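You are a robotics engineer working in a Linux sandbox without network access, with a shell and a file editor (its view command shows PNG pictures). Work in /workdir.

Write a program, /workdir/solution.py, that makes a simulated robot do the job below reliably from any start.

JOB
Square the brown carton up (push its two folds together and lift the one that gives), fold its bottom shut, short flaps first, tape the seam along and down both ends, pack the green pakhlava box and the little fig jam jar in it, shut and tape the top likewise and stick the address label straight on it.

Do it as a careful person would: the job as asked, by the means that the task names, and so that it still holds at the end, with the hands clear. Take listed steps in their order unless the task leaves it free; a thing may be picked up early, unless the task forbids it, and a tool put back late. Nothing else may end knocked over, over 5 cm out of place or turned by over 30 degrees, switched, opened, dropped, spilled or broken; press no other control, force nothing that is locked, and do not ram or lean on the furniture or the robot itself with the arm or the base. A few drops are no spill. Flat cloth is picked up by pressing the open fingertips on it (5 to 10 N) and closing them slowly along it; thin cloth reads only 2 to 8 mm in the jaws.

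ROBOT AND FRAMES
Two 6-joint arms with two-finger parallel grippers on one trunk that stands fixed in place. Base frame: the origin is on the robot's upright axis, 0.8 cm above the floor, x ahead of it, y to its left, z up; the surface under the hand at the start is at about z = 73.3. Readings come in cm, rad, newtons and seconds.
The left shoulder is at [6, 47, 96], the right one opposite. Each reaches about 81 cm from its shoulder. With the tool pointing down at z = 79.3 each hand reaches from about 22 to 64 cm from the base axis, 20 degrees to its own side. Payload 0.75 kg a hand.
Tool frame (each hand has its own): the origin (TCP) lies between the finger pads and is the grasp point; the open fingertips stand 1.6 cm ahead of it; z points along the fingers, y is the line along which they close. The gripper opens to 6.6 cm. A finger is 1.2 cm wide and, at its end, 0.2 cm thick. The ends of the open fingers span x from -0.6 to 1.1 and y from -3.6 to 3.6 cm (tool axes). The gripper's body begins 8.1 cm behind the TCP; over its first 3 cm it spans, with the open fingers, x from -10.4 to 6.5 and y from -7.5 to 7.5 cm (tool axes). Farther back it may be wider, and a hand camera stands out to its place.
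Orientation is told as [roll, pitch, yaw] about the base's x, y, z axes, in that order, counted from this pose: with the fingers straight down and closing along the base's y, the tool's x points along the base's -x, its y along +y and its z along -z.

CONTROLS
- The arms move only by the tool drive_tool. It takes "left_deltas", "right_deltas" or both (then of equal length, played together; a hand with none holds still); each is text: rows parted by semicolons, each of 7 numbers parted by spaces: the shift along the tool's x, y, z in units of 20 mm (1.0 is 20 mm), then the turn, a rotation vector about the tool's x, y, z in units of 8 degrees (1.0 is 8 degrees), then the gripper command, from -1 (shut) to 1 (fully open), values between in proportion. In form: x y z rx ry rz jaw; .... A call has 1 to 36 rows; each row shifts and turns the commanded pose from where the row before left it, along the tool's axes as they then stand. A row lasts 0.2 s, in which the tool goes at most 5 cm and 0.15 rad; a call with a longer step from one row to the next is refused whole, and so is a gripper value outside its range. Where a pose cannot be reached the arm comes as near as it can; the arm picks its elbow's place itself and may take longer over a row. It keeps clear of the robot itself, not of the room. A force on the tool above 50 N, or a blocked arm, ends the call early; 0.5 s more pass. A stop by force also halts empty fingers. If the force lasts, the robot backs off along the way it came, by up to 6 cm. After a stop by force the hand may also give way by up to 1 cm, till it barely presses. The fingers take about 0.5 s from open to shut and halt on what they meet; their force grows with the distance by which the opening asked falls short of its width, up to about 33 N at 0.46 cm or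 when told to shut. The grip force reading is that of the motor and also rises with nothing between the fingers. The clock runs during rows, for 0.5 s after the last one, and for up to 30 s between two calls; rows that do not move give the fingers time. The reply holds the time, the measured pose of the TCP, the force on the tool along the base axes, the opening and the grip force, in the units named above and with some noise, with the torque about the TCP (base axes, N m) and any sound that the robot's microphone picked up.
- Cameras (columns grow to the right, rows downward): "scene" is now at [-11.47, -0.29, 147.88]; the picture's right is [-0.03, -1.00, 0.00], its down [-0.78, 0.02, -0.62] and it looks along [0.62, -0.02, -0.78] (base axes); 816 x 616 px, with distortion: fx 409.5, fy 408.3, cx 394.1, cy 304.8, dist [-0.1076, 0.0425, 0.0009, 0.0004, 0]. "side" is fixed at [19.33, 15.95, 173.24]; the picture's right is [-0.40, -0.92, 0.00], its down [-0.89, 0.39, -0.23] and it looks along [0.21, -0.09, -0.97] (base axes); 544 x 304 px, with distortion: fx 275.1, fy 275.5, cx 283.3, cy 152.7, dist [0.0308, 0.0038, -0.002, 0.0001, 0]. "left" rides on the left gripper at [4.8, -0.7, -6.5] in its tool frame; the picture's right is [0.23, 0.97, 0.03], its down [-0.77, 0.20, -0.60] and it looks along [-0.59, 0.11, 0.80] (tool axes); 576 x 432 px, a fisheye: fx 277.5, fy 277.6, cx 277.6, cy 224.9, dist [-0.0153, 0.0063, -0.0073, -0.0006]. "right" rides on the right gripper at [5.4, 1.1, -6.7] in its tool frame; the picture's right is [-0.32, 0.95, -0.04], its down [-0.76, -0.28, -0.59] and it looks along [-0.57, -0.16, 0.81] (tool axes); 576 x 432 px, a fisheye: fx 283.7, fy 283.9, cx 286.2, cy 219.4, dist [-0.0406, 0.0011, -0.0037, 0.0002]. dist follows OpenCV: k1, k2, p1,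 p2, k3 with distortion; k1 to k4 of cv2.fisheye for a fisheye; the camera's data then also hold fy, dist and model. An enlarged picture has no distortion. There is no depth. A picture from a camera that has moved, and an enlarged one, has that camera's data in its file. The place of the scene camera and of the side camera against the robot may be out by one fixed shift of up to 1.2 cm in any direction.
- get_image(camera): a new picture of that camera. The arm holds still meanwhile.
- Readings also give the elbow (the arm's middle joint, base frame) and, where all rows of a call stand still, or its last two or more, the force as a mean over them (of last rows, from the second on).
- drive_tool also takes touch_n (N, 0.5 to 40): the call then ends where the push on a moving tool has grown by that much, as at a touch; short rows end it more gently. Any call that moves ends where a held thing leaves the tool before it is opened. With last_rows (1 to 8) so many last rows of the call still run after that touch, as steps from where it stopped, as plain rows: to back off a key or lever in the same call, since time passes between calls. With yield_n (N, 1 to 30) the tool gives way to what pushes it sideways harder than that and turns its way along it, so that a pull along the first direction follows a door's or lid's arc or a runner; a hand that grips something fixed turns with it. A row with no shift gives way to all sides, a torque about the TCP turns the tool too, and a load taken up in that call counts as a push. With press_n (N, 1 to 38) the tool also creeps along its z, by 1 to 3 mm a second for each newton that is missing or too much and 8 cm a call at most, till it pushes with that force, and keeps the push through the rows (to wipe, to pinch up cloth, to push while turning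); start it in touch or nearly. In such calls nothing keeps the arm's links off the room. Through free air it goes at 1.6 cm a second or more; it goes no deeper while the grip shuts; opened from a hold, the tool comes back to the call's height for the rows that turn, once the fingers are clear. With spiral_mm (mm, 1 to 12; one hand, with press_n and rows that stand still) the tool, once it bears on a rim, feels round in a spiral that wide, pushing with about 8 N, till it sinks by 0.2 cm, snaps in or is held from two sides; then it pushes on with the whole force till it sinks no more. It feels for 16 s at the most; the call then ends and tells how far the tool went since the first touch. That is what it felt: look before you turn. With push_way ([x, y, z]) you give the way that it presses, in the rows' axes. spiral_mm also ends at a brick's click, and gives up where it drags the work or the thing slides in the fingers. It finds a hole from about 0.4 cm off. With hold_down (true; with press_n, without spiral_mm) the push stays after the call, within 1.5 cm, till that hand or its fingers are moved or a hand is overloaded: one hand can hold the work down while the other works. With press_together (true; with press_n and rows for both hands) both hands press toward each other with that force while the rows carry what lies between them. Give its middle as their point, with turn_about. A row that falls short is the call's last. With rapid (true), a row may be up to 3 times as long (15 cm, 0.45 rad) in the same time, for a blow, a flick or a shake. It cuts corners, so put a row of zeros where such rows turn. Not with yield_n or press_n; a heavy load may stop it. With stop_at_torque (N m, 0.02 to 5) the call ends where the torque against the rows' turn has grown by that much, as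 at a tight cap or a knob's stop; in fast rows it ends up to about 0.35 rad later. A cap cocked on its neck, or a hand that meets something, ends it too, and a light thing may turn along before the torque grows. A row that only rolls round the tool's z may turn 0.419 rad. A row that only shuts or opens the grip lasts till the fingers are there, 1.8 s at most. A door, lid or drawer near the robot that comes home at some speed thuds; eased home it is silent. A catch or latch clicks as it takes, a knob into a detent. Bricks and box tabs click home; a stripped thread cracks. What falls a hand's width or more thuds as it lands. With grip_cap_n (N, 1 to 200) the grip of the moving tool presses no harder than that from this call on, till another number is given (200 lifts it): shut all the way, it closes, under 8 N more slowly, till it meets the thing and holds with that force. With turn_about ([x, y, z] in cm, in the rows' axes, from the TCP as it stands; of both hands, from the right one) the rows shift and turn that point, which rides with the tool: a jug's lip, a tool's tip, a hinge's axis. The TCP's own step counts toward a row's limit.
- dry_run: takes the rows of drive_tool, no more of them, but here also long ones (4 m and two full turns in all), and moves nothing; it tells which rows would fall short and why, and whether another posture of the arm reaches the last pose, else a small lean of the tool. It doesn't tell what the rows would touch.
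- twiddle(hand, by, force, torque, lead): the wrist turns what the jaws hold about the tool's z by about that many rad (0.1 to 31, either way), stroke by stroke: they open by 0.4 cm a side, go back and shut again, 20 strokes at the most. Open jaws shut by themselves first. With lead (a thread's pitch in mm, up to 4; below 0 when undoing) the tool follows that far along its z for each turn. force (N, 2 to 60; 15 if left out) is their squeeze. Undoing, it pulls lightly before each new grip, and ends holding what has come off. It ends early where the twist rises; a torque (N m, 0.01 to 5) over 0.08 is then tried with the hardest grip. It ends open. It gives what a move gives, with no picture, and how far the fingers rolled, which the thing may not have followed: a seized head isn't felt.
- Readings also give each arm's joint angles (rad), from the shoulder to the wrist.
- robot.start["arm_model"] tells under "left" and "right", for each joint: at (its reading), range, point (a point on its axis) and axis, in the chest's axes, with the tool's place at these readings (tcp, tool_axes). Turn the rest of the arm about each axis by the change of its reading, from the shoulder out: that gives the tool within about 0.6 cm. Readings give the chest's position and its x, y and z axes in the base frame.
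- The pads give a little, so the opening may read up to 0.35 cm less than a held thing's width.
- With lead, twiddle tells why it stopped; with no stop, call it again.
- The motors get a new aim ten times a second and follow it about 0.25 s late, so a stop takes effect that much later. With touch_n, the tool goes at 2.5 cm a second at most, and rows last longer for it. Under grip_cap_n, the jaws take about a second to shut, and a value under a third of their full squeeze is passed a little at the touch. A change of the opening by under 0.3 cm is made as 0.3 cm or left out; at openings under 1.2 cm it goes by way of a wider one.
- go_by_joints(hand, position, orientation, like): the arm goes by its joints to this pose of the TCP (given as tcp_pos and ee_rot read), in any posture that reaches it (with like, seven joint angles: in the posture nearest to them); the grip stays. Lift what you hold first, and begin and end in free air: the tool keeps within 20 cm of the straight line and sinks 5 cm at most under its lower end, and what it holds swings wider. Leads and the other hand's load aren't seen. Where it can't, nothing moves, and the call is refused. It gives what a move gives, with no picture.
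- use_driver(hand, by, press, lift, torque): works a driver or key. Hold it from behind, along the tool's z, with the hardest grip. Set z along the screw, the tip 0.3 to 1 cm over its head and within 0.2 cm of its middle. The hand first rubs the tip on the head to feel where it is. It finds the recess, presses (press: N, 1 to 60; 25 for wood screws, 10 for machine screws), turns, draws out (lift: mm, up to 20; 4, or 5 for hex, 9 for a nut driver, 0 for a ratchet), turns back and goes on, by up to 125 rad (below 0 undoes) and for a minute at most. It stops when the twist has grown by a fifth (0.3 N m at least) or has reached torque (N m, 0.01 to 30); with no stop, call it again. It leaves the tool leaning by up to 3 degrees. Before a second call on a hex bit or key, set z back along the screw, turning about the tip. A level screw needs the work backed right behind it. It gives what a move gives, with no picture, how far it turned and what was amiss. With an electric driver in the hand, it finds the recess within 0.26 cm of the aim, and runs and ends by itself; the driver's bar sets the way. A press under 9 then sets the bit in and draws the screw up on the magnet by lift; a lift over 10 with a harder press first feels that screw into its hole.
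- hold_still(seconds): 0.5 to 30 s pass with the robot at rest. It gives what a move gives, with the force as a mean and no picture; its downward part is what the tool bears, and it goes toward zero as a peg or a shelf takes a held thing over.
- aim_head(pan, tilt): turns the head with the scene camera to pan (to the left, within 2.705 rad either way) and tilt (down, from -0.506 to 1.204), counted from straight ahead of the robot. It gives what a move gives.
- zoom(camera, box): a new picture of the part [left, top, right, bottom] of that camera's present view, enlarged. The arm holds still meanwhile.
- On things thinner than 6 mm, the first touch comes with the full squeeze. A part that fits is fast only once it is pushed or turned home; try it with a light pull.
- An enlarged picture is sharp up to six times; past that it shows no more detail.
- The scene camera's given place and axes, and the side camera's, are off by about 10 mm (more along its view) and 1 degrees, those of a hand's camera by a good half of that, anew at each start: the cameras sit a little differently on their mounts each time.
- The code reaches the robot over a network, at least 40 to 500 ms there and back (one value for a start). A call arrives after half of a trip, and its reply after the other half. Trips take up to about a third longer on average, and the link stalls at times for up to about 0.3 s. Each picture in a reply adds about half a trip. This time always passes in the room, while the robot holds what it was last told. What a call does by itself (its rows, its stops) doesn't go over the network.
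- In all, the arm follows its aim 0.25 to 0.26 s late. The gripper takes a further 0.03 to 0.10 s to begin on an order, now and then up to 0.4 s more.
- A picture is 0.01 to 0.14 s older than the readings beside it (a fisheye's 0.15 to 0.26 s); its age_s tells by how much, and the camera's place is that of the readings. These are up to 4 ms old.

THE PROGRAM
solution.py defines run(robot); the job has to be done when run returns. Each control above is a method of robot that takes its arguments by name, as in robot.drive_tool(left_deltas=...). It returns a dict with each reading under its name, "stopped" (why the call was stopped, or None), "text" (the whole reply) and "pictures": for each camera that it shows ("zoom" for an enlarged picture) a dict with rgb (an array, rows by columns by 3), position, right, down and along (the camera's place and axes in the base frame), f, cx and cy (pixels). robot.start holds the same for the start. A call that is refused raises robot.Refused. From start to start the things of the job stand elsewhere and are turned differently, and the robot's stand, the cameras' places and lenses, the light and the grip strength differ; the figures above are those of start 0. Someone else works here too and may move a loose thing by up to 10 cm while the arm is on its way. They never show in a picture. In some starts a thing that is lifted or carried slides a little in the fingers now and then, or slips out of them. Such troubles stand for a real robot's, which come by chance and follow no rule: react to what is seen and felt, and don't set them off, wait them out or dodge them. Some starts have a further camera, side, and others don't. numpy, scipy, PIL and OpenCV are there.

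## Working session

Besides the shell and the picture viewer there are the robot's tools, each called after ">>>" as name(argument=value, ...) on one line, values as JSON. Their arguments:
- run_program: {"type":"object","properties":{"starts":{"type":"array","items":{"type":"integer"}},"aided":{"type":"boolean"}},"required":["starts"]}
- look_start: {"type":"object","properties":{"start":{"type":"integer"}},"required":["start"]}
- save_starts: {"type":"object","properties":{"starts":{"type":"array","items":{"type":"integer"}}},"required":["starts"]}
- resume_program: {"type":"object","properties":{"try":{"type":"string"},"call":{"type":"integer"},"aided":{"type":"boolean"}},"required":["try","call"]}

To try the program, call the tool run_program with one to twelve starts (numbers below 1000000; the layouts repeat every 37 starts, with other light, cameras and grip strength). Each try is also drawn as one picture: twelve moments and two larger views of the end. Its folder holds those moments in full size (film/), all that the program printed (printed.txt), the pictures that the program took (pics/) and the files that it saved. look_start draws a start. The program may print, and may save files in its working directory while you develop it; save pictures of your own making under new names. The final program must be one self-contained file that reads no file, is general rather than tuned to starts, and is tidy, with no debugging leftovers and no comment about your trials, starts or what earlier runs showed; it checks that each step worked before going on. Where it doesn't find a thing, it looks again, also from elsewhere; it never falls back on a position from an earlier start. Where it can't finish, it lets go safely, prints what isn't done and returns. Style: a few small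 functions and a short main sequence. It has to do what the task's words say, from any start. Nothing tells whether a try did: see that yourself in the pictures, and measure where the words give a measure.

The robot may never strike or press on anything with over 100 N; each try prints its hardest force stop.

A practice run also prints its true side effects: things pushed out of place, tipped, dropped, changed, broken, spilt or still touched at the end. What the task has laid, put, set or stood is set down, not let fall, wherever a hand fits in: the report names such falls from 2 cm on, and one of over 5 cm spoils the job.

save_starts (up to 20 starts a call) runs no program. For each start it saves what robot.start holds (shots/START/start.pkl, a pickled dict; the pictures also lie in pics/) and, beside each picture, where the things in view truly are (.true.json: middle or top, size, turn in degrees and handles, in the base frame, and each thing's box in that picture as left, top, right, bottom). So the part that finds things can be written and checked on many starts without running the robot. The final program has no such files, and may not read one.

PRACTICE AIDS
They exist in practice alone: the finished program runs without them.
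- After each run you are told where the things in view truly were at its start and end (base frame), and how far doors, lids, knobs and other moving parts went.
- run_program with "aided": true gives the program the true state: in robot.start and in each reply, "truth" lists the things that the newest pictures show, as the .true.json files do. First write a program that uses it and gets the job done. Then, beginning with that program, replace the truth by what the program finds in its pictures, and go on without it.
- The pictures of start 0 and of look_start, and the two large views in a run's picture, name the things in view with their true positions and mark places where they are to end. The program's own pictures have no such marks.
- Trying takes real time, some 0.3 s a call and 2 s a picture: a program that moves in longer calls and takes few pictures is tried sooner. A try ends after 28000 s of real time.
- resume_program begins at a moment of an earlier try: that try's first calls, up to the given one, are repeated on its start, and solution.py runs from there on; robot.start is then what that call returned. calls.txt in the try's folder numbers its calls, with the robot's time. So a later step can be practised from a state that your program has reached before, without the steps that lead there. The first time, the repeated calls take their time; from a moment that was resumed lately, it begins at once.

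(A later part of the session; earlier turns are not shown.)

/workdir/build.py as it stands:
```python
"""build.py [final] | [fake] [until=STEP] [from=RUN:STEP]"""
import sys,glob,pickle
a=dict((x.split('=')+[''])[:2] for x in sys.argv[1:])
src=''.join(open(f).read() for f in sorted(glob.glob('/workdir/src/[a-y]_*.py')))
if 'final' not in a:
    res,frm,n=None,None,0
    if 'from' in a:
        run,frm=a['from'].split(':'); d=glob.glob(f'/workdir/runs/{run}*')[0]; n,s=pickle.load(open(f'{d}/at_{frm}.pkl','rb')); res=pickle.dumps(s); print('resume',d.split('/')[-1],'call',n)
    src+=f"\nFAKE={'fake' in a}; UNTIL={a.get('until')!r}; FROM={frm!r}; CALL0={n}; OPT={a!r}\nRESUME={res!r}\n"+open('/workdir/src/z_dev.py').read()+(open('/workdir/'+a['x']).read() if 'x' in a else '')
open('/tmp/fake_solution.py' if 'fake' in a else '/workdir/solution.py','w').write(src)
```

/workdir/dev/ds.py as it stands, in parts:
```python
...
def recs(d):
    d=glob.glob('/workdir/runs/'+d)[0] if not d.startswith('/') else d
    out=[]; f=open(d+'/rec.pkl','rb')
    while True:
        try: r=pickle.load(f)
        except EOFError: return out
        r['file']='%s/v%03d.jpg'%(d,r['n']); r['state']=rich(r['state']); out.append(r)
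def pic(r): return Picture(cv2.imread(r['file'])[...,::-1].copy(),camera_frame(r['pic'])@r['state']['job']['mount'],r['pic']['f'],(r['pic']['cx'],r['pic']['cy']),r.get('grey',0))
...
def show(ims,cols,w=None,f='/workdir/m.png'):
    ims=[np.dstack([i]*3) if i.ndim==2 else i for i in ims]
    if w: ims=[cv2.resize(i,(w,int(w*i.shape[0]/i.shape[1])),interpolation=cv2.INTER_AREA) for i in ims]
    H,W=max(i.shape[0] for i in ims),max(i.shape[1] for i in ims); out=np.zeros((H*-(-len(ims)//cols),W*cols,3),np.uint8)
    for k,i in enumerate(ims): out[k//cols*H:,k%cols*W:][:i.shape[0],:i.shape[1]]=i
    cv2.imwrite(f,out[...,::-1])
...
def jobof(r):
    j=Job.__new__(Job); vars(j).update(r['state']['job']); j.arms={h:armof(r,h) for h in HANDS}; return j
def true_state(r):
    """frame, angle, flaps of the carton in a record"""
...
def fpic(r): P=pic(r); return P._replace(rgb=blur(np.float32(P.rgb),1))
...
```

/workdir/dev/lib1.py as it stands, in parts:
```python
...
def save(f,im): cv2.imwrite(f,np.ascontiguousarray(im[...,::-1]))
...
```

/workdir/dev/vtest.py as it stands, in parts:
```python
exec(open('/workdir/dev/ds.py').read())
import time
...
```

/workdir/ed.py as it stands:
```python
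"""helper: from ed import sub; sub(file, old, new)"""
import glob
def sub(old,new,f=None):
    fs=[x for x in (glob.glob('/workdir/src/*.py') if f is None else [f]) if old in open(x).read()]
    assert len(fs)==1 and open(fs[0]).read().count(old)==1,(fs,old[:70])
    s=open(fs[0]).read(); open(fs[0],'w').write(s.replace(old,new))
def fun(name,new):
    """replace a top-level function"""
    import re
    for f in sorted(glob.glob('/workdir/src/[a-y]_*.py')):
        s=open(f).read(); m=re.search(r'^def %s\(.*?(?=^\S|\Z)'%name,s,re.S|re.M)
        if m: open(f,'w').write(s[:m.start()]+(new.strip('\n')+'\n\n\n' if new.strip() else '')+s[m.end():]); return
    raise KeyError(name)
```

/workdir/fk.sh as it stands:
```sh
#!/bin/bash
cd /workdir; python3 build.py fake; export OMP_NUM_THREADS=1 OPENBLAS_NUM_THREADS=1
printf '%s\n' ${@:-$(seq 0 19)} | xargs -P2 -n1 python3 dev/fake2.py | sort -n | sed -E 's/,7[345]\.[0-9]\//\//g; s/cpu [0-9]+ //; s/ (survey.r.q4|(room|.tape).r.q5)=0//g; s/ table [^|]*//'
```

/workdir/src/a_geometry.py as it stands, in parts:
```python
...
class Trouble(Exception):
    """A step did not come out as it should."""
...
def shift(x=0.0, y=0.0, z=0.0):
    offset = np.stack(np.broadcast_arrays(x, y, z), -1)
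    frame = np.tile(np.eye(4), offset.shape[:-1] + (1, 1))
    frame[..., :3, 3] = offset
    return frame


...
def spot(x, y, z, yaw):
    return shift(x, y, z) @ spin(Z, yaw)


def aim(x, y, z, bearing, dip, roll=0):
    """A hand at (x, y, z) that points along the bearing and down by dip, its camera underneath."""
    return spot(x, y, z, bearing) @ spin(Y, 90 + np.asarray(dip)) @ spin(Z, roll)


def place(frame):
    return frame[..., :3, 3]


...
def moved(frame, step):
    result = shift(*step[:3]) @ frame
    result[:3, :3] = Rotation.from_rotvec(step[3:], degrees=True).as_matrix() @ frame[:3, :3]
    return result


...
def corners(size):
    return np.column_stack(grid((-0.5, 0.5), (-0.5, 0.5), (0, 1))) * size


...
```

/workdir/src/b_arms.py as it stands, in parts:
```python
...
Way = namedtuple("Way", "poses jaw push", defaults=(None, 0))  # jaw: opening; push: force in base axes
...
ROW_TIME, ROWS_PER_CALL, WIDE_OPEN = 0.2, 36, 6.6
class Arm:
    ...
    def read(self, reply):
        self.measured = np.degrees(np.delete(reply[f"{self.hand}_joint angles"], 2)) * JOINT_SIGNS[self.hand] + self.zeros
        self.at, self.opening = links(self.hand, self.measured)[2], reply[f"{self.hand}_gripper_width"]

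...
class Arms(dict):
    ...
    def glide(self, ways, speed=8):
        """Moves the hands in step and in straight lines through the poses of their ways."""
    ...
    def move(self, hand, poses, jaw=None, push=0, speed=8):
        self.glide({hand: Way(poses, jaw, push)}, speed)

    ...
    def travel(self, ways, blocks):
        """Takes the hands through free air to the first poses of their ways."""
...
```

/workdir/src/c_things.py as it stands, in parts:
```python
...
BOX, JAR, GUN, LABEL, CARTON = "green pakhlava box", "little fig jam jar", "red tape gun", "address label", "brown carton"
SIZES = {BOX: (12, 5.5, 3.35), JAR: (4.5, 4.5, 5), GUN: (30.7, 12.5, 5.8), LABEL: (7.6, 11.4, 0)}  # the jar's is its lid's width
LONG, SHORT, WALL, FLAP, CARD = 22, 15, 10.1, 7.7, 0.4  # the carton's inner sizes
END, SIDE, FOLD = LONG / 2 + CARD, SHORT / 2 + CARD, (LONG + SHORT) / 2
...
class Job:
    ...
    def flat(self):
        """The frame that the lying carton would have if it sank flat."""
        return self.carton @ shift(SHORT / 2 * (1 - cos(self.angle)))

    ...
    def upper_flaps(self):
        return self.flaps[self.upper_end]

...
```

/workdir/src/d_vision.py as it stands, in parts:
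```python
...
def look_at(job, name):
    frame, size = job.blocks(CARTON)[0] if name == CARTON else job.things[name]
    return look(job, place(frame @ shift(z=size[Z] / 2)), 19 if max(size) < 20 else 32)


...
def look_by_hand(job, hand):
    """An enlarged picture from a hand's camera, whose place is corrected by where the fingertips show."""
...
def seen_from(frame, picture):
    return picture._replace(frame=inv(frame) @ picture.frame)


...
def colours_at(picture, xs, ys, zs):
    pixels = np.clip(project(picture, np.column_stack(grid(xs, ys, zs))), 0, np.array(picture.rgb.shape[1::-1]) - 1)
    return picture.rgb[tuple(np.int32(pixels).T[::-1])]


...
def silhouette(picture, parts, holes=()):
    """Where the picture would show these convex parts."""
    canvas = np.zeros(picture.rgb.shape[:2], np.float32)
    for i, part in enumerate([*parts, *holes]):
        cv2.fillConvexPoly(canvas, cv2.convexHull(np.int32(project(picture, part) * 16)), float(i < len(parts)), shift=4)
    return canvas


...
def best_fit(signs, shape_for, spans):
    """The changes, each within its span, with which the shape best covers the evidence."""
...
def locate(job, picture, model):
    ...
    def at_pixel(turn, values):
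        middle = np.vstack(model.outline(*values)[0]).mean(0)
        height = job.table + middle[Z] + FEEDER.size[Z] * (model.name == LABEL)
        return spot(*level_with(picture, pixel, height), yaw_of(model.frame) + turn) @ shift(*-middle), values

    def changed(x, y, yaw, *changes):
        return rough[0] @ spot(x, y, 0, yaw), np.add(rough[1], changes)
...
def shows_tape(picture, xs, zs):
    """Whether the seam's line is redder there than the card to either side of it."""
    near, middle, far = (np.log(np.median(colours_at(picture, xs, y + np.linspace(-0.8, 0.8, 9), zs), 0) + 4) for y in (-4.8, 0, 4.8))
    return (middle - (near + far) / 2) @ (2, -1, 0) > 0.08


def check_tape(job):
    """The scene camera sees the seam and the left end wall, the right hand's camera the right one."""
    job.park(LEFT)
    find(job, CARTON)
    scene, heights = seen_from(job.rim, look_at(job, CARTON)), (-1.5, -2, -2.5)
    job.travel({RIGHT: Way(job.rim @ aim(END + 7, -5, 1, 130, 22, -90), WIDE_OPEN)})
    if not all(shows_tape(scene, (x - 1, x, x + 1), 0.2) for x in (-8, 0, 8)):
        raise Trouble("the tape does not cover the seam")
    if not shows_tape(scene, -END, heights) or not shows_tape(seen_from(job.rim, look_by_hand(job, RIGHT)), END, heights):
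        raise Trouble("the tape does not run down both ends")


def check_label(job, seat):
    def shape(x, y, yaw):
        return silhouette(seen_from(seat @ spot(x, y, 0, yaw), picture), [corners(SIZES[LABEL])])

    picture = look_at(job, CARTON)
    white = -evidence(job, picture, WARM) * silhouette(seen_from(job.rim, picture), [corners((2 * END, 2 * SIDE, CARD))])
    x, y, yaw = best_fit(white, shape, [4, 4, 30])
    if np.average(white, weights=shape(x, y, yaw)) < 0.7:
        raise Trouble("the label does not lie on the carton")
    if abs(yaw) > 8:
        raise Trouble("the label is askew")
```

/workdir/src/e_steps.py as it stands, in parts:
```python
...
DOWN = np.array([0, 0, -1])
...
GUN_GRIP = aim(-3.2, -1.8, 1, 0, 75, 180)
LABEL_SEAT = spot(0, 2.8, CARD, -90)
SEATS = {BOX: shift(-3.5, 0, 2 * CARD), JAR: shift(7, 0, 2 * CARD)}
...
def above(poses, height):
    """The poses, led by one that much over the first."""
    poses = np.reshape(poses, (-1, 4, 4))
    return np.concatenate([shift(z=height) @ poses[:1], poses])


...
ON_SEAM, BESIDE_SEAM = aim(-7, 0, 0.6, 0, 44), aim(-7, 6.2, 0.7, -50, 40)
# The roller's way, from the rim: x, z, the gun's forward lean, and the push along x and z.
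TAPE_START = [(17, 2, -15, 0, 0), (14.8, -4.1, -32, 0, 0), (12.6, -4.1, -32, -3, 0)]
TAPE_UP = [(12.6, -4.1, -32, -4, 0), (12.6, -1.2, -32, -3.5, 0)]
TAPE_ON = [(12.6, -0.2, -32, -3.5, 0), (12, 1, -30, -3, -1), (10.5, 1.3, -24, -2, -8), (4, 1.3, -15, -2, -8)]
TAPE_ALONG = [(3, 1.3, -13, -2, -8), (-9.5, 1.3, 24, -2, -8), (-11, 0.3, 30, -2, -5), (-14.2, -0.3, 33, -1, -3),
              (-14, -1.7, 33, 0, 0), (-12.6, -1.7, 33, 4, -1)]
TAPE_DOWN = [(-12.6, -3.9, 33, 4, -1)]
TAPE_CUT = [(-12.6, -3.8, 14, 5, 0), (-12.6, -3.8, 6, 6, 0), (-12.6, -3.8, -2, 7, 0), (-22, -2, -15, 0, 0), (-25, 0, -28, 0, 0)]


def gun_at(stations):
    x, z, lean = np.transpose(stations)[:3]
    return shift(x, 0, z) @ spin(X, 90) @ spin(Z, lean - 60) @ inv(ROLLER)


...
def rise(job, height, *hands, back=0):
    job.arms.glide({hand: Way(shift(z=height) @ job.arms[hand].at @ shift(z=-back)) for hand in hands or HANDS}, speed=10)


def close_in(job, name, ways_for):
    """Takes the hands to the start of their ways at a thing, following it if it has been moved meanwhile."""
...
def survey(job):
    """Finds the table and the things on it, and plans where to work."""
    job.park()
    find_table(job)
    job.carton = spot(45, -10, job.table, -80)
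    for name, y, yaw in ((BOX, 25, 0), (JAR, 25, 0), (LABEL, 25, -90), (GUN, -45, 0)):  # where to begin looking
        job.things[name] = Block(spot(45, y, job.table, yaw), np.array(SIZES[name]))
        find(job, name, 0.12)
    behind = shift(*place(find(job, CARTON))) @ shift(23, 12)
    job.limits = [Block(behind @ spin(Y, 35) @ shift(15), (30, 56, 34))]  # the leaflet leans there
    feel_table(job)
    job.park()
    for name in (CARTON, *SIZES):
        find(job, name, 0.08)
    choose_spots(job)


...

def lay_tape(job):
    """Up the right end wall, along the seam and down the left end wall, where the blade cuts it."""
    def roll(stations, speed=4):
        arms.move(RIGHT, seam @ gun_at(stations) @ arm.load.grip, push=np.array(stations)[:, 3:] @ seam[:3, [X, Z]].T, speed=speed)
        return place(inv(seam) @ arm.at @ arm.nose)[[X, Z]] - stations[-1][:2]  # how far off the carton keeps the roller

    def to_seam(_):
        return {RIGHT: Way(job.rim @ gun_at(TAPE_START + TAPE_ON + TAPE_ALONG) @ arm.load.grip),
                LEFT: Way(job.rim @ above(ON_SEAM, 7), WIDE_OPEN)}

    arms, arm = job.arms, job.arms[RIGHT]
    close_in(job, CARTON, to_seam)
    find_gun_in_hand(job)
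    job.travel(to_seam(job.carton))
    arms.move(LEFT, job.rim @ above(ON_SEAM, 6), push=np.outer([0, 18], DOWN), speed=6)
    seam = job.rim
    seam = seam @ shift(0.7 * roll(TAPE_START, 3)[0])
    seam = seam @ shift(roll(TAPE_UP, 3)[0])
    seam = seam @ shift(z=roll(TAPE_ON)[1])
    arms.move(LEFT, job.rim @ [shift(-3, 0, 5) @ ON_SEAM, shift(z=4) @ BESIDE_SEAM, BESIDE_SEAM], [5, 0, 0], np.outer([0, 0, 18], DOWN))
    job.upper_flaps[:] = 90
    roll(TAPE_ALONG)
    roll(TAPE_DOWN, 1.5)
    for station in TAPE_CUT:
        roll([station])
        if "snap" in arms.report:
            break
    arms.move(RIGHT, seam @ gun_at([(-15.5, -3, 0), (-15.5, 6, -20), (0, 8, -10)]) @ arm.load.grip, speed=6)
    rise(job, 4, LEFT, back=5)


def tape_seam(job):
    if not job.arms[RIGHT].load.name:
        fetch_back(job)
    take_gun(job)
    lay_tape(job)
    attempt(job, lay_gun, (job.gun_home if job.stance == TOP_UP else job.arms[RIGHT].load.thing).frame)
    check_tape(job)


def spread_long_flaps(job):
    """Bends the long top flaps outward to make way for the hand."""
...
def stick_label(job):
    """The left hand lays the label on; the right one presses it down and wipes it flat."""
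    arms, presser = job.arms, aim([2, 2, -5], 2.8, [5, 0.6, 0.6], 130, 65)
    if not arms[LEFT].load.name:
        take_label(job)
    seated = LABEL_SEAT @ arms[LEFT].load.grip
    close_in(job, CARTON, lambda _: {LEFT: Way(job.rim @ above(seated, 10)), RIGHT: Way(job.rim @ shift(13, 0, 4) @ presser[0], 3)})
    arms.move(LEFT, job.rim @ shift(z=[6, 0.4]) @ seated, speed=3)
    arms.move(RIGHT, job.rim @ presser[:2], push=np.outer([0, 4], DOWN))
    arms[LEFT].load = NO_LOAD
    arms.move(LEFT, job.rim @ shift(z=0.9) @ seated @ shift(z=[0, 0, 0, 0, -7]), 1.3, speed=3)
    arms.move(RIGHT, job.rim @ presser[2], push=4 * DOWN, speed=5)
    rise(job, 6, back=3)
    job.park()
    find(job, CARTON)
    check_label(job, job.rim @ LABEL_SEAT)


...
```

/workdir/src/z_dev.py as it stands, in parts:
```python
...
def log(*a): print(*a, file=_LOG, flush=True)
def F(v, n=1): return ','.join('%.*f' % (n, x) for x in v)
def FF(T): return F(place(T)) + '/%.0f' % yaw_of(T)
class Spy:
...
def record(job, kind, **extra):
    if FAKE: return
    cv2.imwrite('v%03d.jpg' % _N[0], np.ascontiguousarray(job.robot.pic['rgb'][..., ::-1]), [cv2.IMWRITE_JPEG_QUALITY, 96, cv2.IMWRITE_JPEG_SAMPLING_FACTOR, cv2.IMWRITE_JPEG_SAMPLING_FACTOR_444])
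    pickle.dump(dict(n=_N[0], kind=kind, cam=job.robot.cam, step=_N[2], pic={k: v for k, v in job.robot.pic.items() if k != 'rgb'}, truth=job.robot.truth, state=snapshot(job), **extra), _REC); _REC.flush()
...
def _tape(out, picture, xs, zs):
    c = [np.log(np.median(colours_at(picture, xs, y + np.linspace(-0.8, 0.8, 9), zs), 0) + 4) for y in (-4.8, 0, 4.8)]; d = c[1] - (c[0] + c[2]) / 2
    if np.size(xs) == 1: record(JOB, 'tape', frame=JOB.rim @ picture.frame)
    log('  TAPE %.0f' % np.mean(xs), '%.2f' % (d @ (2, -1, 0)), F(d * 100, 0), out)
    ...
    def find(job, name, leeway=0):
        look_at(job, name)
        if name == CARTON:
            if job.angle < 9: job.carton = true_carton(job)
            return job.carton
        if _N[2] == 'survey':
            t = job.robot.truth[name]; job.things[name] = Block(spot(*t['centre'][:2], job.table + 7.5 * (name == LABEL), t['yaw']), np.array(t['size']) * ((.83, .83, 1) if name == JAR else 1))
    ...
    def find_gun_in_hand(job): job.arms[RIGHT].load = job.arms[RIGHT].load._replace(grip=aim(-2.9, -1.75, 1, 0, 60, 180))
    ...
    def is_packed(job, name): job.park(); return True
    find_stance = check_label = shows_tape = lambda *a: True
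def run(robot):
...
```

```bash
cd /workdir && cat > /tmp/a.py <<'E'
exec(open('dev/ds.py').read())
ims=[]
for s,ns in ((3,(183,353,389)),(5,(343,378)),(8,(176,345))):
    for r in recs(f'076_start{s}'):
        if r['kind']=='tape' and r['cam']=='scene' or r['kind']=='end':
            if r['step']=='btape': continue
            P=pic(r); print(s,r['n'],r['step']); im=P.rgb[100:500,150:650].copy(); cv2.putText(im,f"{s} {r['n']}",(5,25),0,0.8,(255,255,0),2); ims.append(im)
show(ims,4,400)
E
python3 /tmp/a.py | tr '\n' ';'; sed -n '/STEP label /,$p' runs/076_start5/log.txt | cut -c1-150 | head -40
```

```text
3 351 ttape;3 389 ttape;3 408 label;5 343 ttape;5 378 ttape;5 440 label;8 345 ttape;8 364 label;STEP label 379 t=1015
  380 SEE label s q1.38 50.6,26.5,81.9/-99 d -0.0,-0.0,0.0/0 v 100,100 err -0.2,-0.4/-0.6 
  rooms to_label 3 11.2,8.1,5.9,4.0
  . 381 travel:388 l e=0.1,-0.1,-0.1 r0 F=2,0,4 w2.9
  382 SEE label s q1.27 50.6,26.5,81.9/-98 d 0.0,0.0,0.0/0 v 100,100 err -0.2,-0.4/-0.5 
  . 383 take_label:1359 l e=-0.2,-0.1,-0.2 r0 F=-4,2,5 w2.9
  . 384 grip:417 l e=-0.1,-0.1,0.1 r1 F=-12,6,11 w0.2
  . 385 take_label:1362 l e=-0.1,-0.0,-0.2 r0 F=-0,0,-5 w0.0
  386 SEE carton s q1.49 39.6,-10.8,74.4/-57 d 0.0,-0.0,0.0/-0 v 90 err 0.1,-0.2/0.6 bb=90 bf=90 bl=89 tb=90 tf=90 tl=90 tr=90 wr=89
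  . 387 travel:388 l e=-0.2,-0.2,-0.1 r0 F=-9,7,1 w0.0 r e=0.2,0.1,-0.0 r0 F=-9,-3,-1 w3.2
  388 SEE carton s q1.38 39.7,-10.8,74.4/-57 d 0.0,0.0,0.0/0 v 90 err 0.1,-0.2/0.9 bb=90 bf=90 bl=89 tb=90 tf=90 tl=90 tr=90 wl=89 wr=89
  . 389 stick_label:1372 l e=0.2,-0.0,0.2 r0 F=-9,8,7 w0.0
  . 390 stick_label:1373 r e=-0.3,-0.0,-0.1 r1 F=-1,-2,13 w3.2
  . 391 stick_label:1375 l e=-0.1,-0.1,-0.2 r0 F=10,-7,-6 w1.3
  . 392 stick_label:1376 r e=0.6,-0.4,-0.1 r1 F=-3,-6,7 w3.1
  . 393 rise:947 l e=-0.1,-0.1,-0.2 r1 F=6,-4,-4 w1.3 r e=0.1,0.2,-0.3 r0 F=1,2,-5 w3.2
  . 394 travel:388 l e=0.1,-0.1,-0.1 r1 F=7,-3,3 w1.3 r e=-0.1,0.1,-0.3 r0 F=6,1,4 w3.2
  395 SEE carton s q1.36 36.9,-5.4,74.4/-58 d -6.0,0.6,0.0/-1 v 90 err 0.1,-0.1/-0.3 bl=89 tb=90 tf=90 tl=90 tr=90 wl=89 wr=89
  LABEL -1.4,0.3,1.1 0.35
RETRY the label does not lie on the carton
  . 397 grip:417 r e=-0.1,0.1,-0.3 r0 F=1,0,1 w5.2
  . 398 rise:947 l e=0.0,-0.0,-0.1 r0 F=0,0,-5 w1.3
  . 399 rise:947 r e=0.1,0.2,-0.3 r0 F=2,1,-4 w5.2
  400 SEE label s q1.10 50.6,26.5,81.9/-98 d 0.0,-0.0,0.0/0 v 100,100 err 10.6,30.3/47.6 
  rooms to_label 0 14.0,12.6,5.8,5.0
  . 401 travel:388 l e=0.0,-0.1,-0.1 r0 F=2,0,3 w3.0
  402 SEE label s q1.11 50.6,26.5,81.9/-98 d 0.0,0.1,0.0/0 v 100,100 err 10.6,30.3/47.6 
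  . 403 take_label:1359 l e=-0.2,-0.0,-0.1 r0 F=-6,1,4 w3.0
  . 404 grip:417 l e=-0.1,-0.0,-0.1 r0 F=-6,-0,4 w0.0
  . 405 take_label:1362 l e=-0.1,0.0,-0.2 r0 F=0,1,-5 w0.0
  406 SEE carton s q1.35 36.9,-5.4,74.4/-58 d 0.0,0.0,0.0/0 v 90 err 0.2,-0.1/-0.2 bf=90 bl=89 tb=90 tf=90 tl=90 tr=90 wl=89 wr=89
  . 407 travel:388 l e=-0.1,-0.1,-0.1 r0 F=-11,6,1 w0.0 r e=0.2,0.2,0.1 r0 F=-8,-5,-1 w3.0
  408 SEE carton s q1.37 37.0,-5.5,74.4/-58 d 0.1,-0.0,0.0/-0 v 90 err 0.2,-0.2/-0.5 bb=90 bf=90 bl=89 tb=90 tf=90 tl=90 tr=90 wl=89 wr=89
  . 409 stick_label:1372 l e=-0.2,-0.1,-0.1 r1 F=-9,6,4 w0.0
  . 410 stick_label:1373 r e=-0.2,-0.0,-0.1 r0 F=-1,-1,10 w3.0
  . 411 stick_label:1375 l e=-0.2,-0.0,-0.4 r1 F=6,-4,-5 w1.3
  . 412 stick_label:1376 r e=0.8,-0.6,-0.1 r1 F=-3,-9,6 w2.9
  . 413 rise:947 l e=-0.1,-0.1,-0.4 r0 F=-0,-0,-5 w1.3 r e=0.0,0.1,-0.3 r0 F=1,2,-5 w3.0
  . 414 travel:388 l e=-0.0,-0.1,-0.1 r0 F=7,-2,2 w1.3 r e=0.0,0.1,-0.3 r0 F=7,0,2 w3.0
  415 SEE carton s q1.26 34.3,0.1,74.4/-59 d -6.1,0.7,0.0/-1 v 90 err 0.2,-0.3/-0.1 bf=90 bl=89 tb=90 tf=90 tl=90 tr=90 wl=89 wr=89
```

View /workdir/m.png

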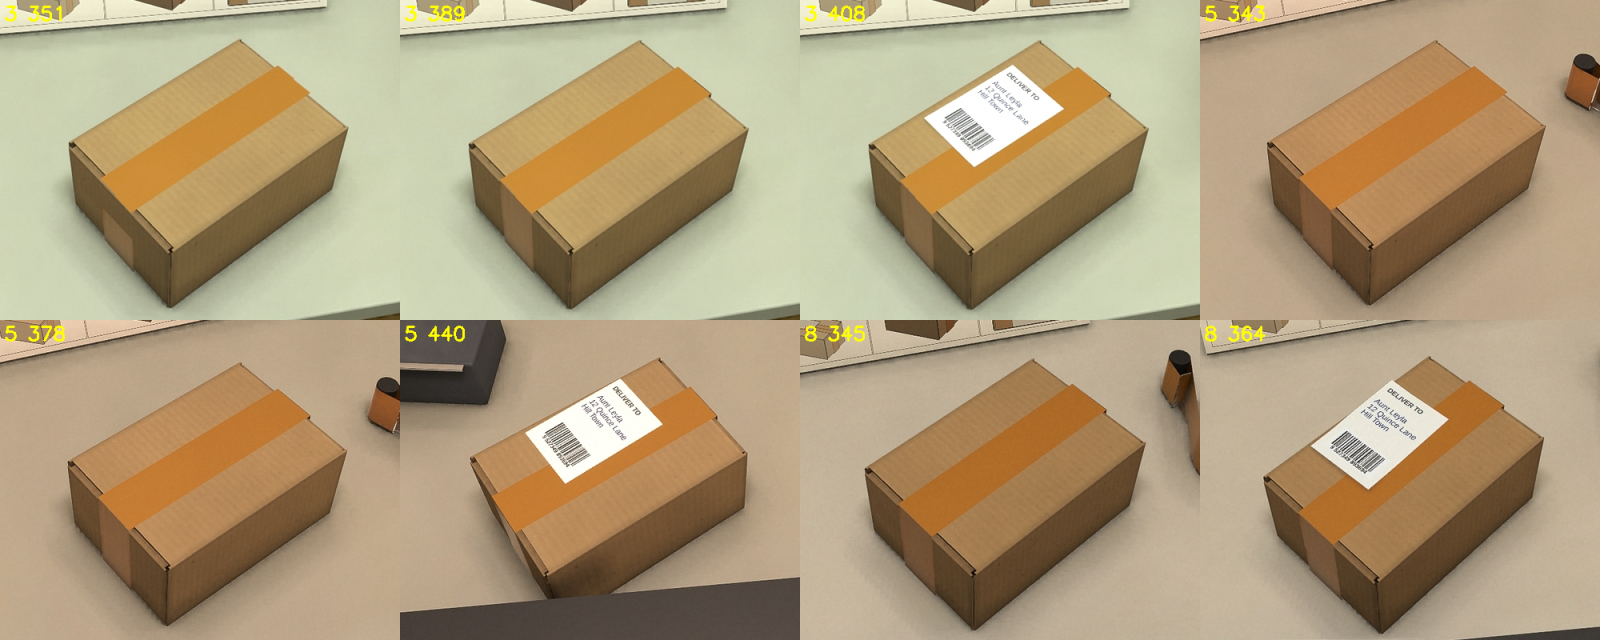

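```bash
cd /workdir; python3 - <<'E'
from PIL import Image
im=Image.open('runs/076_start8/film.png'); print(im.size)
w,h=im.size; a=im.crop((0,int(h*.6),w,h)); a=a.resize((1100,int(1100*a.height/a.width)))
b=Image.open('runs/076_start12/v179.jpg').crop((100,0,360,170)).rotate(-120,Image.BICUBIC,expand=True).resize((500,560))
W=Image.new('RGB',(1600,max(560,a.height))); W.paste(a,(0,0)); W.paste(b,(1100,0)); W.save('m.png')
E
```

```text
(1280, 1000)
```

View /workdir/m.png

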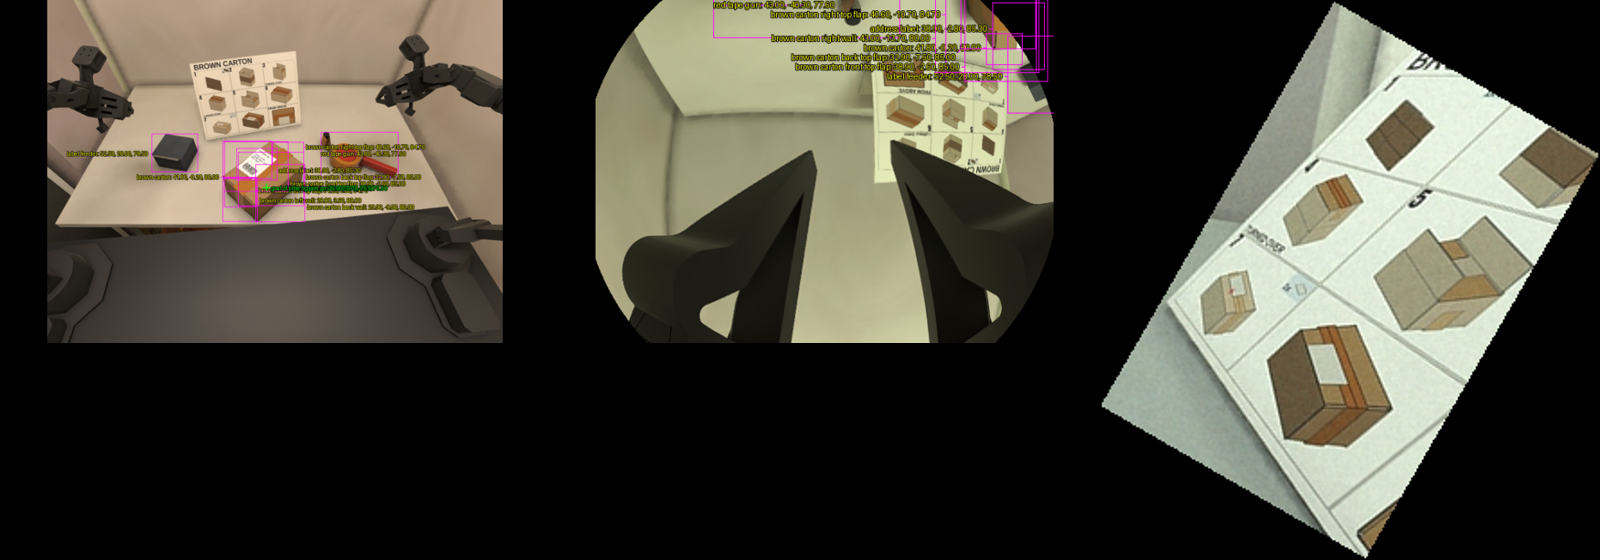

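```bash
cd /workdir && cp -r src src_076
cat > /tmp/e.py <<'E'
from ed import *
sub("(12.6, -4.1, -32, -3, 0)]","(12.6, -4.1, -32, -4, 0)]")
sub("TAPE_UP = [(12.6, -4.1, -32, -4, 0), (12.6, -1.2, -32, -3.5, 0)]","TAPE_UP = [(12.6, -4.1, -32, -7, 0)] * 2 + [(12.6, -1.2, -32, -7, 0)]")
sub("TAPE_ON = [(12.6, -0.2, -32, -3.5, 0), (12, 1, -30, -3, -1),","TAPE_ON = [(12.6, -0.2, -32, -6.5, 0), (12.2, 1, -30, -5, -1),")
sub("(-12.6, -1.7, 33, 4, -1)]","(-12.6, -1.7, 33, 4.5, -1)]")
sub("TAPE_DOWN = [(-12.6, -3.9, 33, 4, -1)]","TAPE_DOWN = [(-12.6, -2, 33, 6, -1), (-12.6, -3.9, 33, 6, -1)]")
fun("lay_tape",'''def lay_tape(job):
    """Up the right end wall, along the seam and down the left end wall, where the blade cuts it."""
    def roll(stations, speed=4):
        push = np.array(stations)[:, 3:] @ seam[:3, [X, Z]].T
        arms.glide({RIGHT: Way(seam @ gun_at(stations) @ arm.load.grip, push=push),
                    LEFT: Way([arms[LEFT].pose] * len(push), push=18 * DOWN - push * (0.5, 0.5, 0))}, speed)
        snaps.append("snap" in arms.report)
        return place(inv(seam) @ arm.at @ arm.nose)[[X, Z]] - stations[-1][:2]  # how far off the carton keeps the roller

    def to_seam(_):
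        return {RIGHT: Way(job.rim @ gun_at(TAPE_START + TAPE_ON + TAPE_ALONG) @ arm.load.grip),
                LEFT: Way(job.rim @ above(ON_SEAM, 7), WIDE_OPEN)}

    arms, arm, snaps = job.arms, job.arms[RIGHT], []
    close_in(job, CARTON, to_seam)
    find_gun_in_hand(job)
    job.travel(to_seam(job.carton))
    arms.move(LEFT, job.rim @ above(ON_SEAM, 6), push=np.outer([0, 18], DOWN), speed=6)
    seam = job.rim
    seam = seam @ shift(0.7 * roll(TAPE_START, 3)[0])
    seam = seam @ shift(roll(TAPE_UP, 3)[0])
    seam = seam @ shift(z=roll(TAPE_ON)[1])
    arms.move(LEFT, job.rim @ [shift(-3, 0, 5) @ ON_SEAM, shift(z=4) @ BESIDE_SEAM, BESIDE_SEAM], [5, 0, 0], np.outer([0, 0, 18], DOWN))
    job.upper_flaps[:] = 90
    roll(TAPE_ALONG)
    roll(TAPE_DOWN, 1.5)
    in_one_piece = not any(snaps[2:])
    for station in TAPE_CUT:
        roll([station])
        if snaps[-1]:
            break
    roll(TAPE_OFF, 6)
    rise(job, 4, LEFT, back=5)
    return in_one_piece
''')
sub("(-25, 0, -28, 0, 0)]\n","(-25, 0, -28, 0, 0)]\nTAPE_OFF = [(-15.5, -3, 0, 0, 0), (-15.5, 6, -20, 0, 0), (0, 8, -10, 0, 0)]\n")
sub("    lay_tape(job)\n","    in_one_piece = lay_tape(job)\n")
sub("    check_tape(job)\n",'''    check_tape(job)
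    if not in_one_piece:
        raise Trouble("the tape tore on the way")
''')
sub("scene, heights = seen_from(job.rim, look_at(job, CARTON)), (-1.5, -2, -2.5)","scene = seen_from(job.rim, look_at(job, CARTON))")
sub("""    if not shows_tape(scene, -END, heights) or not shows_tape(seen_from(job.rim, look_by_hand(job, RIGHT)), END, heights):
""","""    ends = {-END: scene, END: seen_from(job.rim, look_by_hand(job, RIGHT))}
    if not all(shows_tape(picture, x, (z - 0.3, z, z + 0.3)) for x, picture in ends.items() for z in (-1.5, -3)):
""")
sub("LABEL_SEAT = spot(0, 2.8,","LABEL_SEAT = spot(0, 2.6,")
sub('''presses it down and wipes it flat."""''','''presses it down at both ends."""''')
sub("aim([2, 2, -5], 2.8, [5, 0.6, 0.6], 130, 65)","aim([2.5, 2.5, 2.5, -3.5, -3.5], 3, [5, 0.6, 3, 3, 0.6], 130, 65)")
sub("arms.move(RIGHT, job.rim @ presser[2], push=4 * DOWN, speed=5)","arms.move(RIGHT, job.rim @ presser[2:], push=np.outer([0, 0, 6], DOWN), speed=5)")
sub("presser[:2], push=np.outer([0, 4], DOWN)","presser[:2], push=np.outer([0, 6], DOWN)")
fun("check_label",'''def check_label(job, seat):
    def shape(x, y, yaw):
        return silhouette(seen_from(seat @ spot(x, y, 0, yaw), picture), [corners(SIZES[LABEL])])

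    find(job, CARTON)
    picture = seen_from(job.rim, look_at(job, CARTON))
    card = np.median(colours_at(picture, range(-8, 9), (-4.5, -5.5), 0), 0)
    white = np.sign(picture.rgb - 1.3 * card)[..., 2] * silhouette(picture, [corners((2 * END, 2 * SIDE, CARD))])
    x, y, yaw = best_fit(white, shape, [4, 4, 30])
    if np.average(white, weights=shape(x, y, yaw)) < 0.4:
        raise Trouble("the label does not lie on the carton")
    if abs(yaw) > 8:
        raise Trouble("the label is askew")
''')
sub("""    find(job, CARTON)
    check_label(job, job.rim @ LABEL_SEAT)""","    check_label(job, LABEL_SEAT)")
E
PYTHONPATH=. python3 /tmp/e.py; cat > /tmp/a.py <<'E'
exec(open('dev/ds.py').read())
ims=[]
for d in sorted(glob.glob('/workdir/runs/07[2356]_*')):
    R=recs(d)
    if not R: continue
    r=R[-1]; T=r['truth']
    if LABEL not in T or CARTON not in T or r['step']!='label': continue
    r['table']=r['state']['job']['table']; c=true_state(r)[0]; rim=c@shift(z=10.3)
    if '076' in d: rim=jobof(r).rim
    picture=seen_from(rim,fpic(r)); seat=LABEL_SEAT
    def shape(x, y, yaw): return silhouette(seen_from(seat @ spot(x, y, 0, yaw), picture), [corners(SIZES[LABEL])])
    card = np.median(colours_at(picture, range(-8, 9), (-4.5, -5.5), 0), 0)
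    white = np.sign(picture.rgb - 1.3 * card)[..., 2] * silhouette(picture, [corners((2 * END, 2 * SIDE, CARD))])
    v = best_fit(white, shape, [4, 4, 30])
    print(d[-11:],card,np.median(picture.rgb[shape(*v)>0],0),F(v),'%.2f'%np.average(white,weights=shape(*v)),'true',FF(inv(c@seat)@spot(*T[LABEL]['centre'],T[LABEL]['yaw'])))
E
python3 /tmp/a.py; grep -n "def feel_table" -A4 src/z_dev.py
```

```text
/076_start3 [189.5  157.68 101.6 ] [253.34 253.47 252.39] -0.2,0.4,-1.0 0.99 true -0.4,0.6,10.0/-1
/076_start5 [185.07 139.1   90.23] [253.04 252.94 243.85] -0.8,0.4,3.2 0.98 true -0.9,0.5,10.1/2
/076_start8 [163.37 125.06  79.53] [232.89 230.15 217.17] -0.9,0.1,2.6 0.98 true -1.2,0.1,10.0/3
106:    def feel_table(job):
107-        with suppress(Trouble): _feel(job)
108-        rise(job, 10, LEFT)
109-    def find_gun_in_hand(job): job.arms[RIGHT].load = job.arms[RIGHT].load._replace(grip=aim(-2.9, -1.75, 1, 0, 60, 180))
110-    def confirm_flaps(job, which, angle): job.upper_flaps[which] = angle
```

```bash
cd /workdir && cat > sm.sh <<'E'
#!/bin/bash
cd /workdir; python3 dev/sm.py "$@"
E
cat > dev/sm.py <<'E'
"""sm.py RUN [t]: summary; t = with tape passes"""
import sys,glob,re,math
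for d in sorted(glob.glob('/workdir/runs/'+sys.argv[1]+'*'),key=lambda d:(d.split('_start')[0],int(re.findall(r'start(\d+)',d)[0]))):
    q={};err={};ev=[];tape=[];step='';hand=[];moved=[];tmin=9
    for l in open(d+'/log.txt'):
        w=l.split()
        if not w: continue
        if w[0]=='STEP': step=w[1]
        elif w[0] in('RETRY','FAILED','DONE','hook'): ev.append(step+': '+re.sub(r'the move was cut short: |; the commanded pose is now the measured one|\(the readings are from after the stop\)','',' '.join(w))[:150])
        elif len(w)>1 and w[1]=='SEE':
            v=float(w[4][1:]); th={'carton':.7,'gun':.85}.get(w[2],1)
            if v>th:
                q[w[2]]=min(q.get(w[2],9),v)
                if 'err' in w:
                    e=[float(x) for x in re.split('[,/]',w[w.index('err')+1])]; err[w[2]]=max(err.get(w[2],0),math.hypot(*e[:2]))
                dd=[float(x) for x in re.split('[,/]',w[7])]
                if step!='survey' and (math.hypot(*dd[:2])>2.5 or abs(dd[3])>7): moved.append(f'{step}@{w[0]} {w[2]} {dd[0]},{dd[1]}/{dd[3]:.0f}')
            if v<=th or w[3]!='s': hand.append(f'{step}@{w[0]} {w[2]} {w[3]} {v}')
        elif w[0]=='work': work=re.sub(r',7\d\.\d/','/',' '.join(w[:8]))
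        elif w[0]=='LABEL': ev.append(' '.join(w))
        elif w[0]=='gun:': tape.append(f'{step} {w[2]}/{w[4]}')
        elif w[0]=='.' and w[2].startswith('roll:'):
            h=l.split('heard:')[1] if 'heard' in l else ''; tape[-1]+=' '+re.sub('[ ,\n]','',h.replace('rip','R').replace('snap','S'))
        elif w[0]=='roller': x=w[1].split(','); tape[-1]+=f'[{x[0]},{x[2]}]'
        elif w[0]=='TAPE':
            if w[-1]=='True': tmin=min(tmin,float(w[2]))
            else: ev.append('no tape at '+w[1])
    print('==',d.split('/')[-1],globals().get('work',''),'| q',' '.join(f'{k[0]}{v}' for k,v in q.items()),'tape',tmin,*(['err',' '.join(f'{k[0]}{v:.1f}' for k,v in err.items())] if err else []))
    for n,x in(('views',hand),('moved',moved),('',ev)):
        if x: print('  ',n,'; '.join(x))
    if len(sys.argv)>2: print(*['    '+t for t in tape],sep='\n')
E
./sm.sh 076; python3 - <<'E'
import sys; sys.path.insert(0,'/workdir')
from ed import *
sub("""        with suppress(Trouble): _feel(job)
""","""        t = job.table
        with suppress(Trouble): _feel(job)
        job.table = t
""",'src/z_dev.py')
sub("if np.size(xs) == 1: record(","if np.size(xs) == 1 and zs[1] > -2: record(",'src/z_dev.py')
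E
grep -h 'feel_table' runs/076_start*/log.txt | cut -c1-70 | head -14; ./fk.sh 0 3 | cut -c1-400; python3 build.py
```

```text
== 076_start3 work 40.0,-12.0/-56 pack 34.4,-3.7/-56 edge 23.9,-5.0/4 table 74.27 | q b1.67 j1.37 l1.34 g1.12 c1.07 tape 0.21 err b0.6 j0.7 l1.1 g0.6 c5.1
   views t1@89 carton s 0.54; t3@204 carton s 0.57; ttape@355 gun s 0.65
   moved t2@194 carton -0.8,-4.4/-1
    no tape at -11; ttape: RETRY the tape does not run down both ends; LABEL 0.0,0.4,-1.2 0.93; label: DONE 407 t=1025
== 076_start5 work 40.0,-12.0/-56 pack 34.4,-3.7/-56 edge 22.6,-5.0/1 table 74.36 | q b1.7 j1.22 l1.1 g0.9 c1.05 tape 0.21 err b0.4 j0.4 l32.1 g0.7 c7.4
   views t1@89 carton s 0.42; t3@198 carton s 0.59
   moved t2@188 carton -1.2,-4.6/-1; label@395 carton -6.0,0.6/-1; label@415 carton -6.1,0.7/-1; label@434 carton -6.2,0.9/-1
    no tape at 11; ttape: RETRY the tape does not run down both ends; LABEL -1.4,0.3,1.1 0.35; label: RETRY the label does not lie on the carton; LABEL -1.4,0.2,1.6 0.35; label: RETRY the label does not lie on the carton; LABEL -1.4,0.4,1.0 0.34; label: RETRY the label does not lie on the carton; label: FAILED label Trouble(Trouble('the label does not lie on the carton')) [('attempt', 1408)]
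== 076_start8 work 40.0,-10.0/-53 pack 34.0,-2.0/-53 edge 23.0,-5.0/-2 table 74.86 | q b1.71 j1.82 l1.59 g1.14 c0.98 tape 0.22 err b0.6 j0.5 l1.0 g1.3 c4.7
   views t1@88 carton s 0.64; t3@198 carton s 0.62
   moved t2@188 carton -0.9,-4.6/-1; label@362 carton -5.6,0.4/3
    LABEL -0.7,0.0,2.9 0.94; label: DONE 363 t=965
== 076_start12 work 40.0,-12.0/-56 pack 34.4,-3.7/-56 edge 23.5,-5.0/0 table 74.39 | q b1.67 j1.6 l1.5 g0.99 c1.02 tape 0.18 err b0.3 j0.5 l0.7 g0.9 c5.4
   views t1@89 carton s 0.6; t3@272 carton s 0.65
   moved t2@262 carton -1.0,-4.8/2
    no tape at 11; btape: RETRY the tape does not run down both ends; no tape at 11; btape: RETRY the tape does not run down both ends; no tape at 11; ttape: RETRY the tape does not run down both ends; no tape at 11; ttape: RETRY the tape does not run down both ends; no tape at 11; ttape: RETRY the tape does not run down both ends; ttape: FAILED ttape Trouble(Trouble('the tape does not run down both ends')) [('attempt', 1408)]
  . 42 feel_table:1004 l e=-0.3,0.1,-0.5 r1 F=2,-1,3 w0.0
  . 43 feel_table:1004 l e=-0.4,0.1,-0.6 r1 F=-1,1,3 w0.0
  . 44 feel_table:1004 l e=-0.4,0.2,-0.4 r1 F=-3,3,5 w0.0
  . 45 feel_table:1004 l e=-0.3,0.1,0.2 r1 F=-7,6,17 w0.0
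  . 42 feel_table:1004 l e=-0.4,0.3,-0.6 r1 F=-1,1,4 w0.0
  . 43 feel_table:1004 l e=-0.4,0.3,-0.6 r1 F=-0,-1,3 w0.0
  . 44 feel_table:1004 l e=-0.4,0.3,-0.5 r1 F=-3,3,8 w0.0
  . 45 feel_table:1004 l e=-0.5,0.3,0.1 r1 F=-6,10,17 w0.0
  . 42 feel_table:1004 l e=-0.2,0.3,-0.3 r1 F=1,-2,4 w0.0
  . 43 feel_table:1004 l e=-0.2,0.3,-0.3 r1 F=1,-2,3 w0.0
  . 44 feel_table:1004 l e=-0.3,0.3,-0.4 r1 F=1,-2,3 w0.0
  . 45 feel_table:1004 l e=-0.3,0.2,0.2 r1 F=-4,7,20 w0.0
  . 42 feel_table:1004 l e=-0.2,0.2,-0.4 r1 F=2,-2,4 w0.0
  . 43 feel_table:1004 l e=-0.2,0.3,-0.4 r1 F=1,-1,3 w0.0
0 work 41.5,-12.0/-56 pack 35.9,-3.7/-56 edge 31.5,-5.0/0| DONE 341 t=730 ready.r.q4=0 label.both.gap=-2.9
3 work 40.0,-12.0/-56 pack 34.4,-3.7/-56 edge 28.4,-5.0/0| DONE 336 t=719 ready.r.q4=0 label.both.gap=-2.9
```

```bash
cd /workdir && for s in 3 5 8 12; do for t in "t1 bshort" "t2 t3" "t3 slide"; do set -- $t; sed -n "/STEP $1 /,/STEP $2 /p" runs/076_start$s/log.txt | grep SEE | tail -3 | head -2 | awk '{printf "%s ",$5}'; echo -n "| "; done; echo; done; sed -i 's/shift(z=height) @ beside, push=4 \* DOWN/shift(z=height) @ beside, push=6 * DOWN/' src/e_steps.py; python3 build.py
```

```text
q0.54 q1.66 | q1.07 q1.31 | q0.57 q1.74 | 
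q0.42 q1.59 | q1.05 q1.29 | q0.59 q1.81 | 
q0.64 q1.68 | q1.10 q1.21 | q0.62 q1.70 | 
q0.60 q1.68 | q1.02 q1.39 | q0.65 q1.79 | 
```

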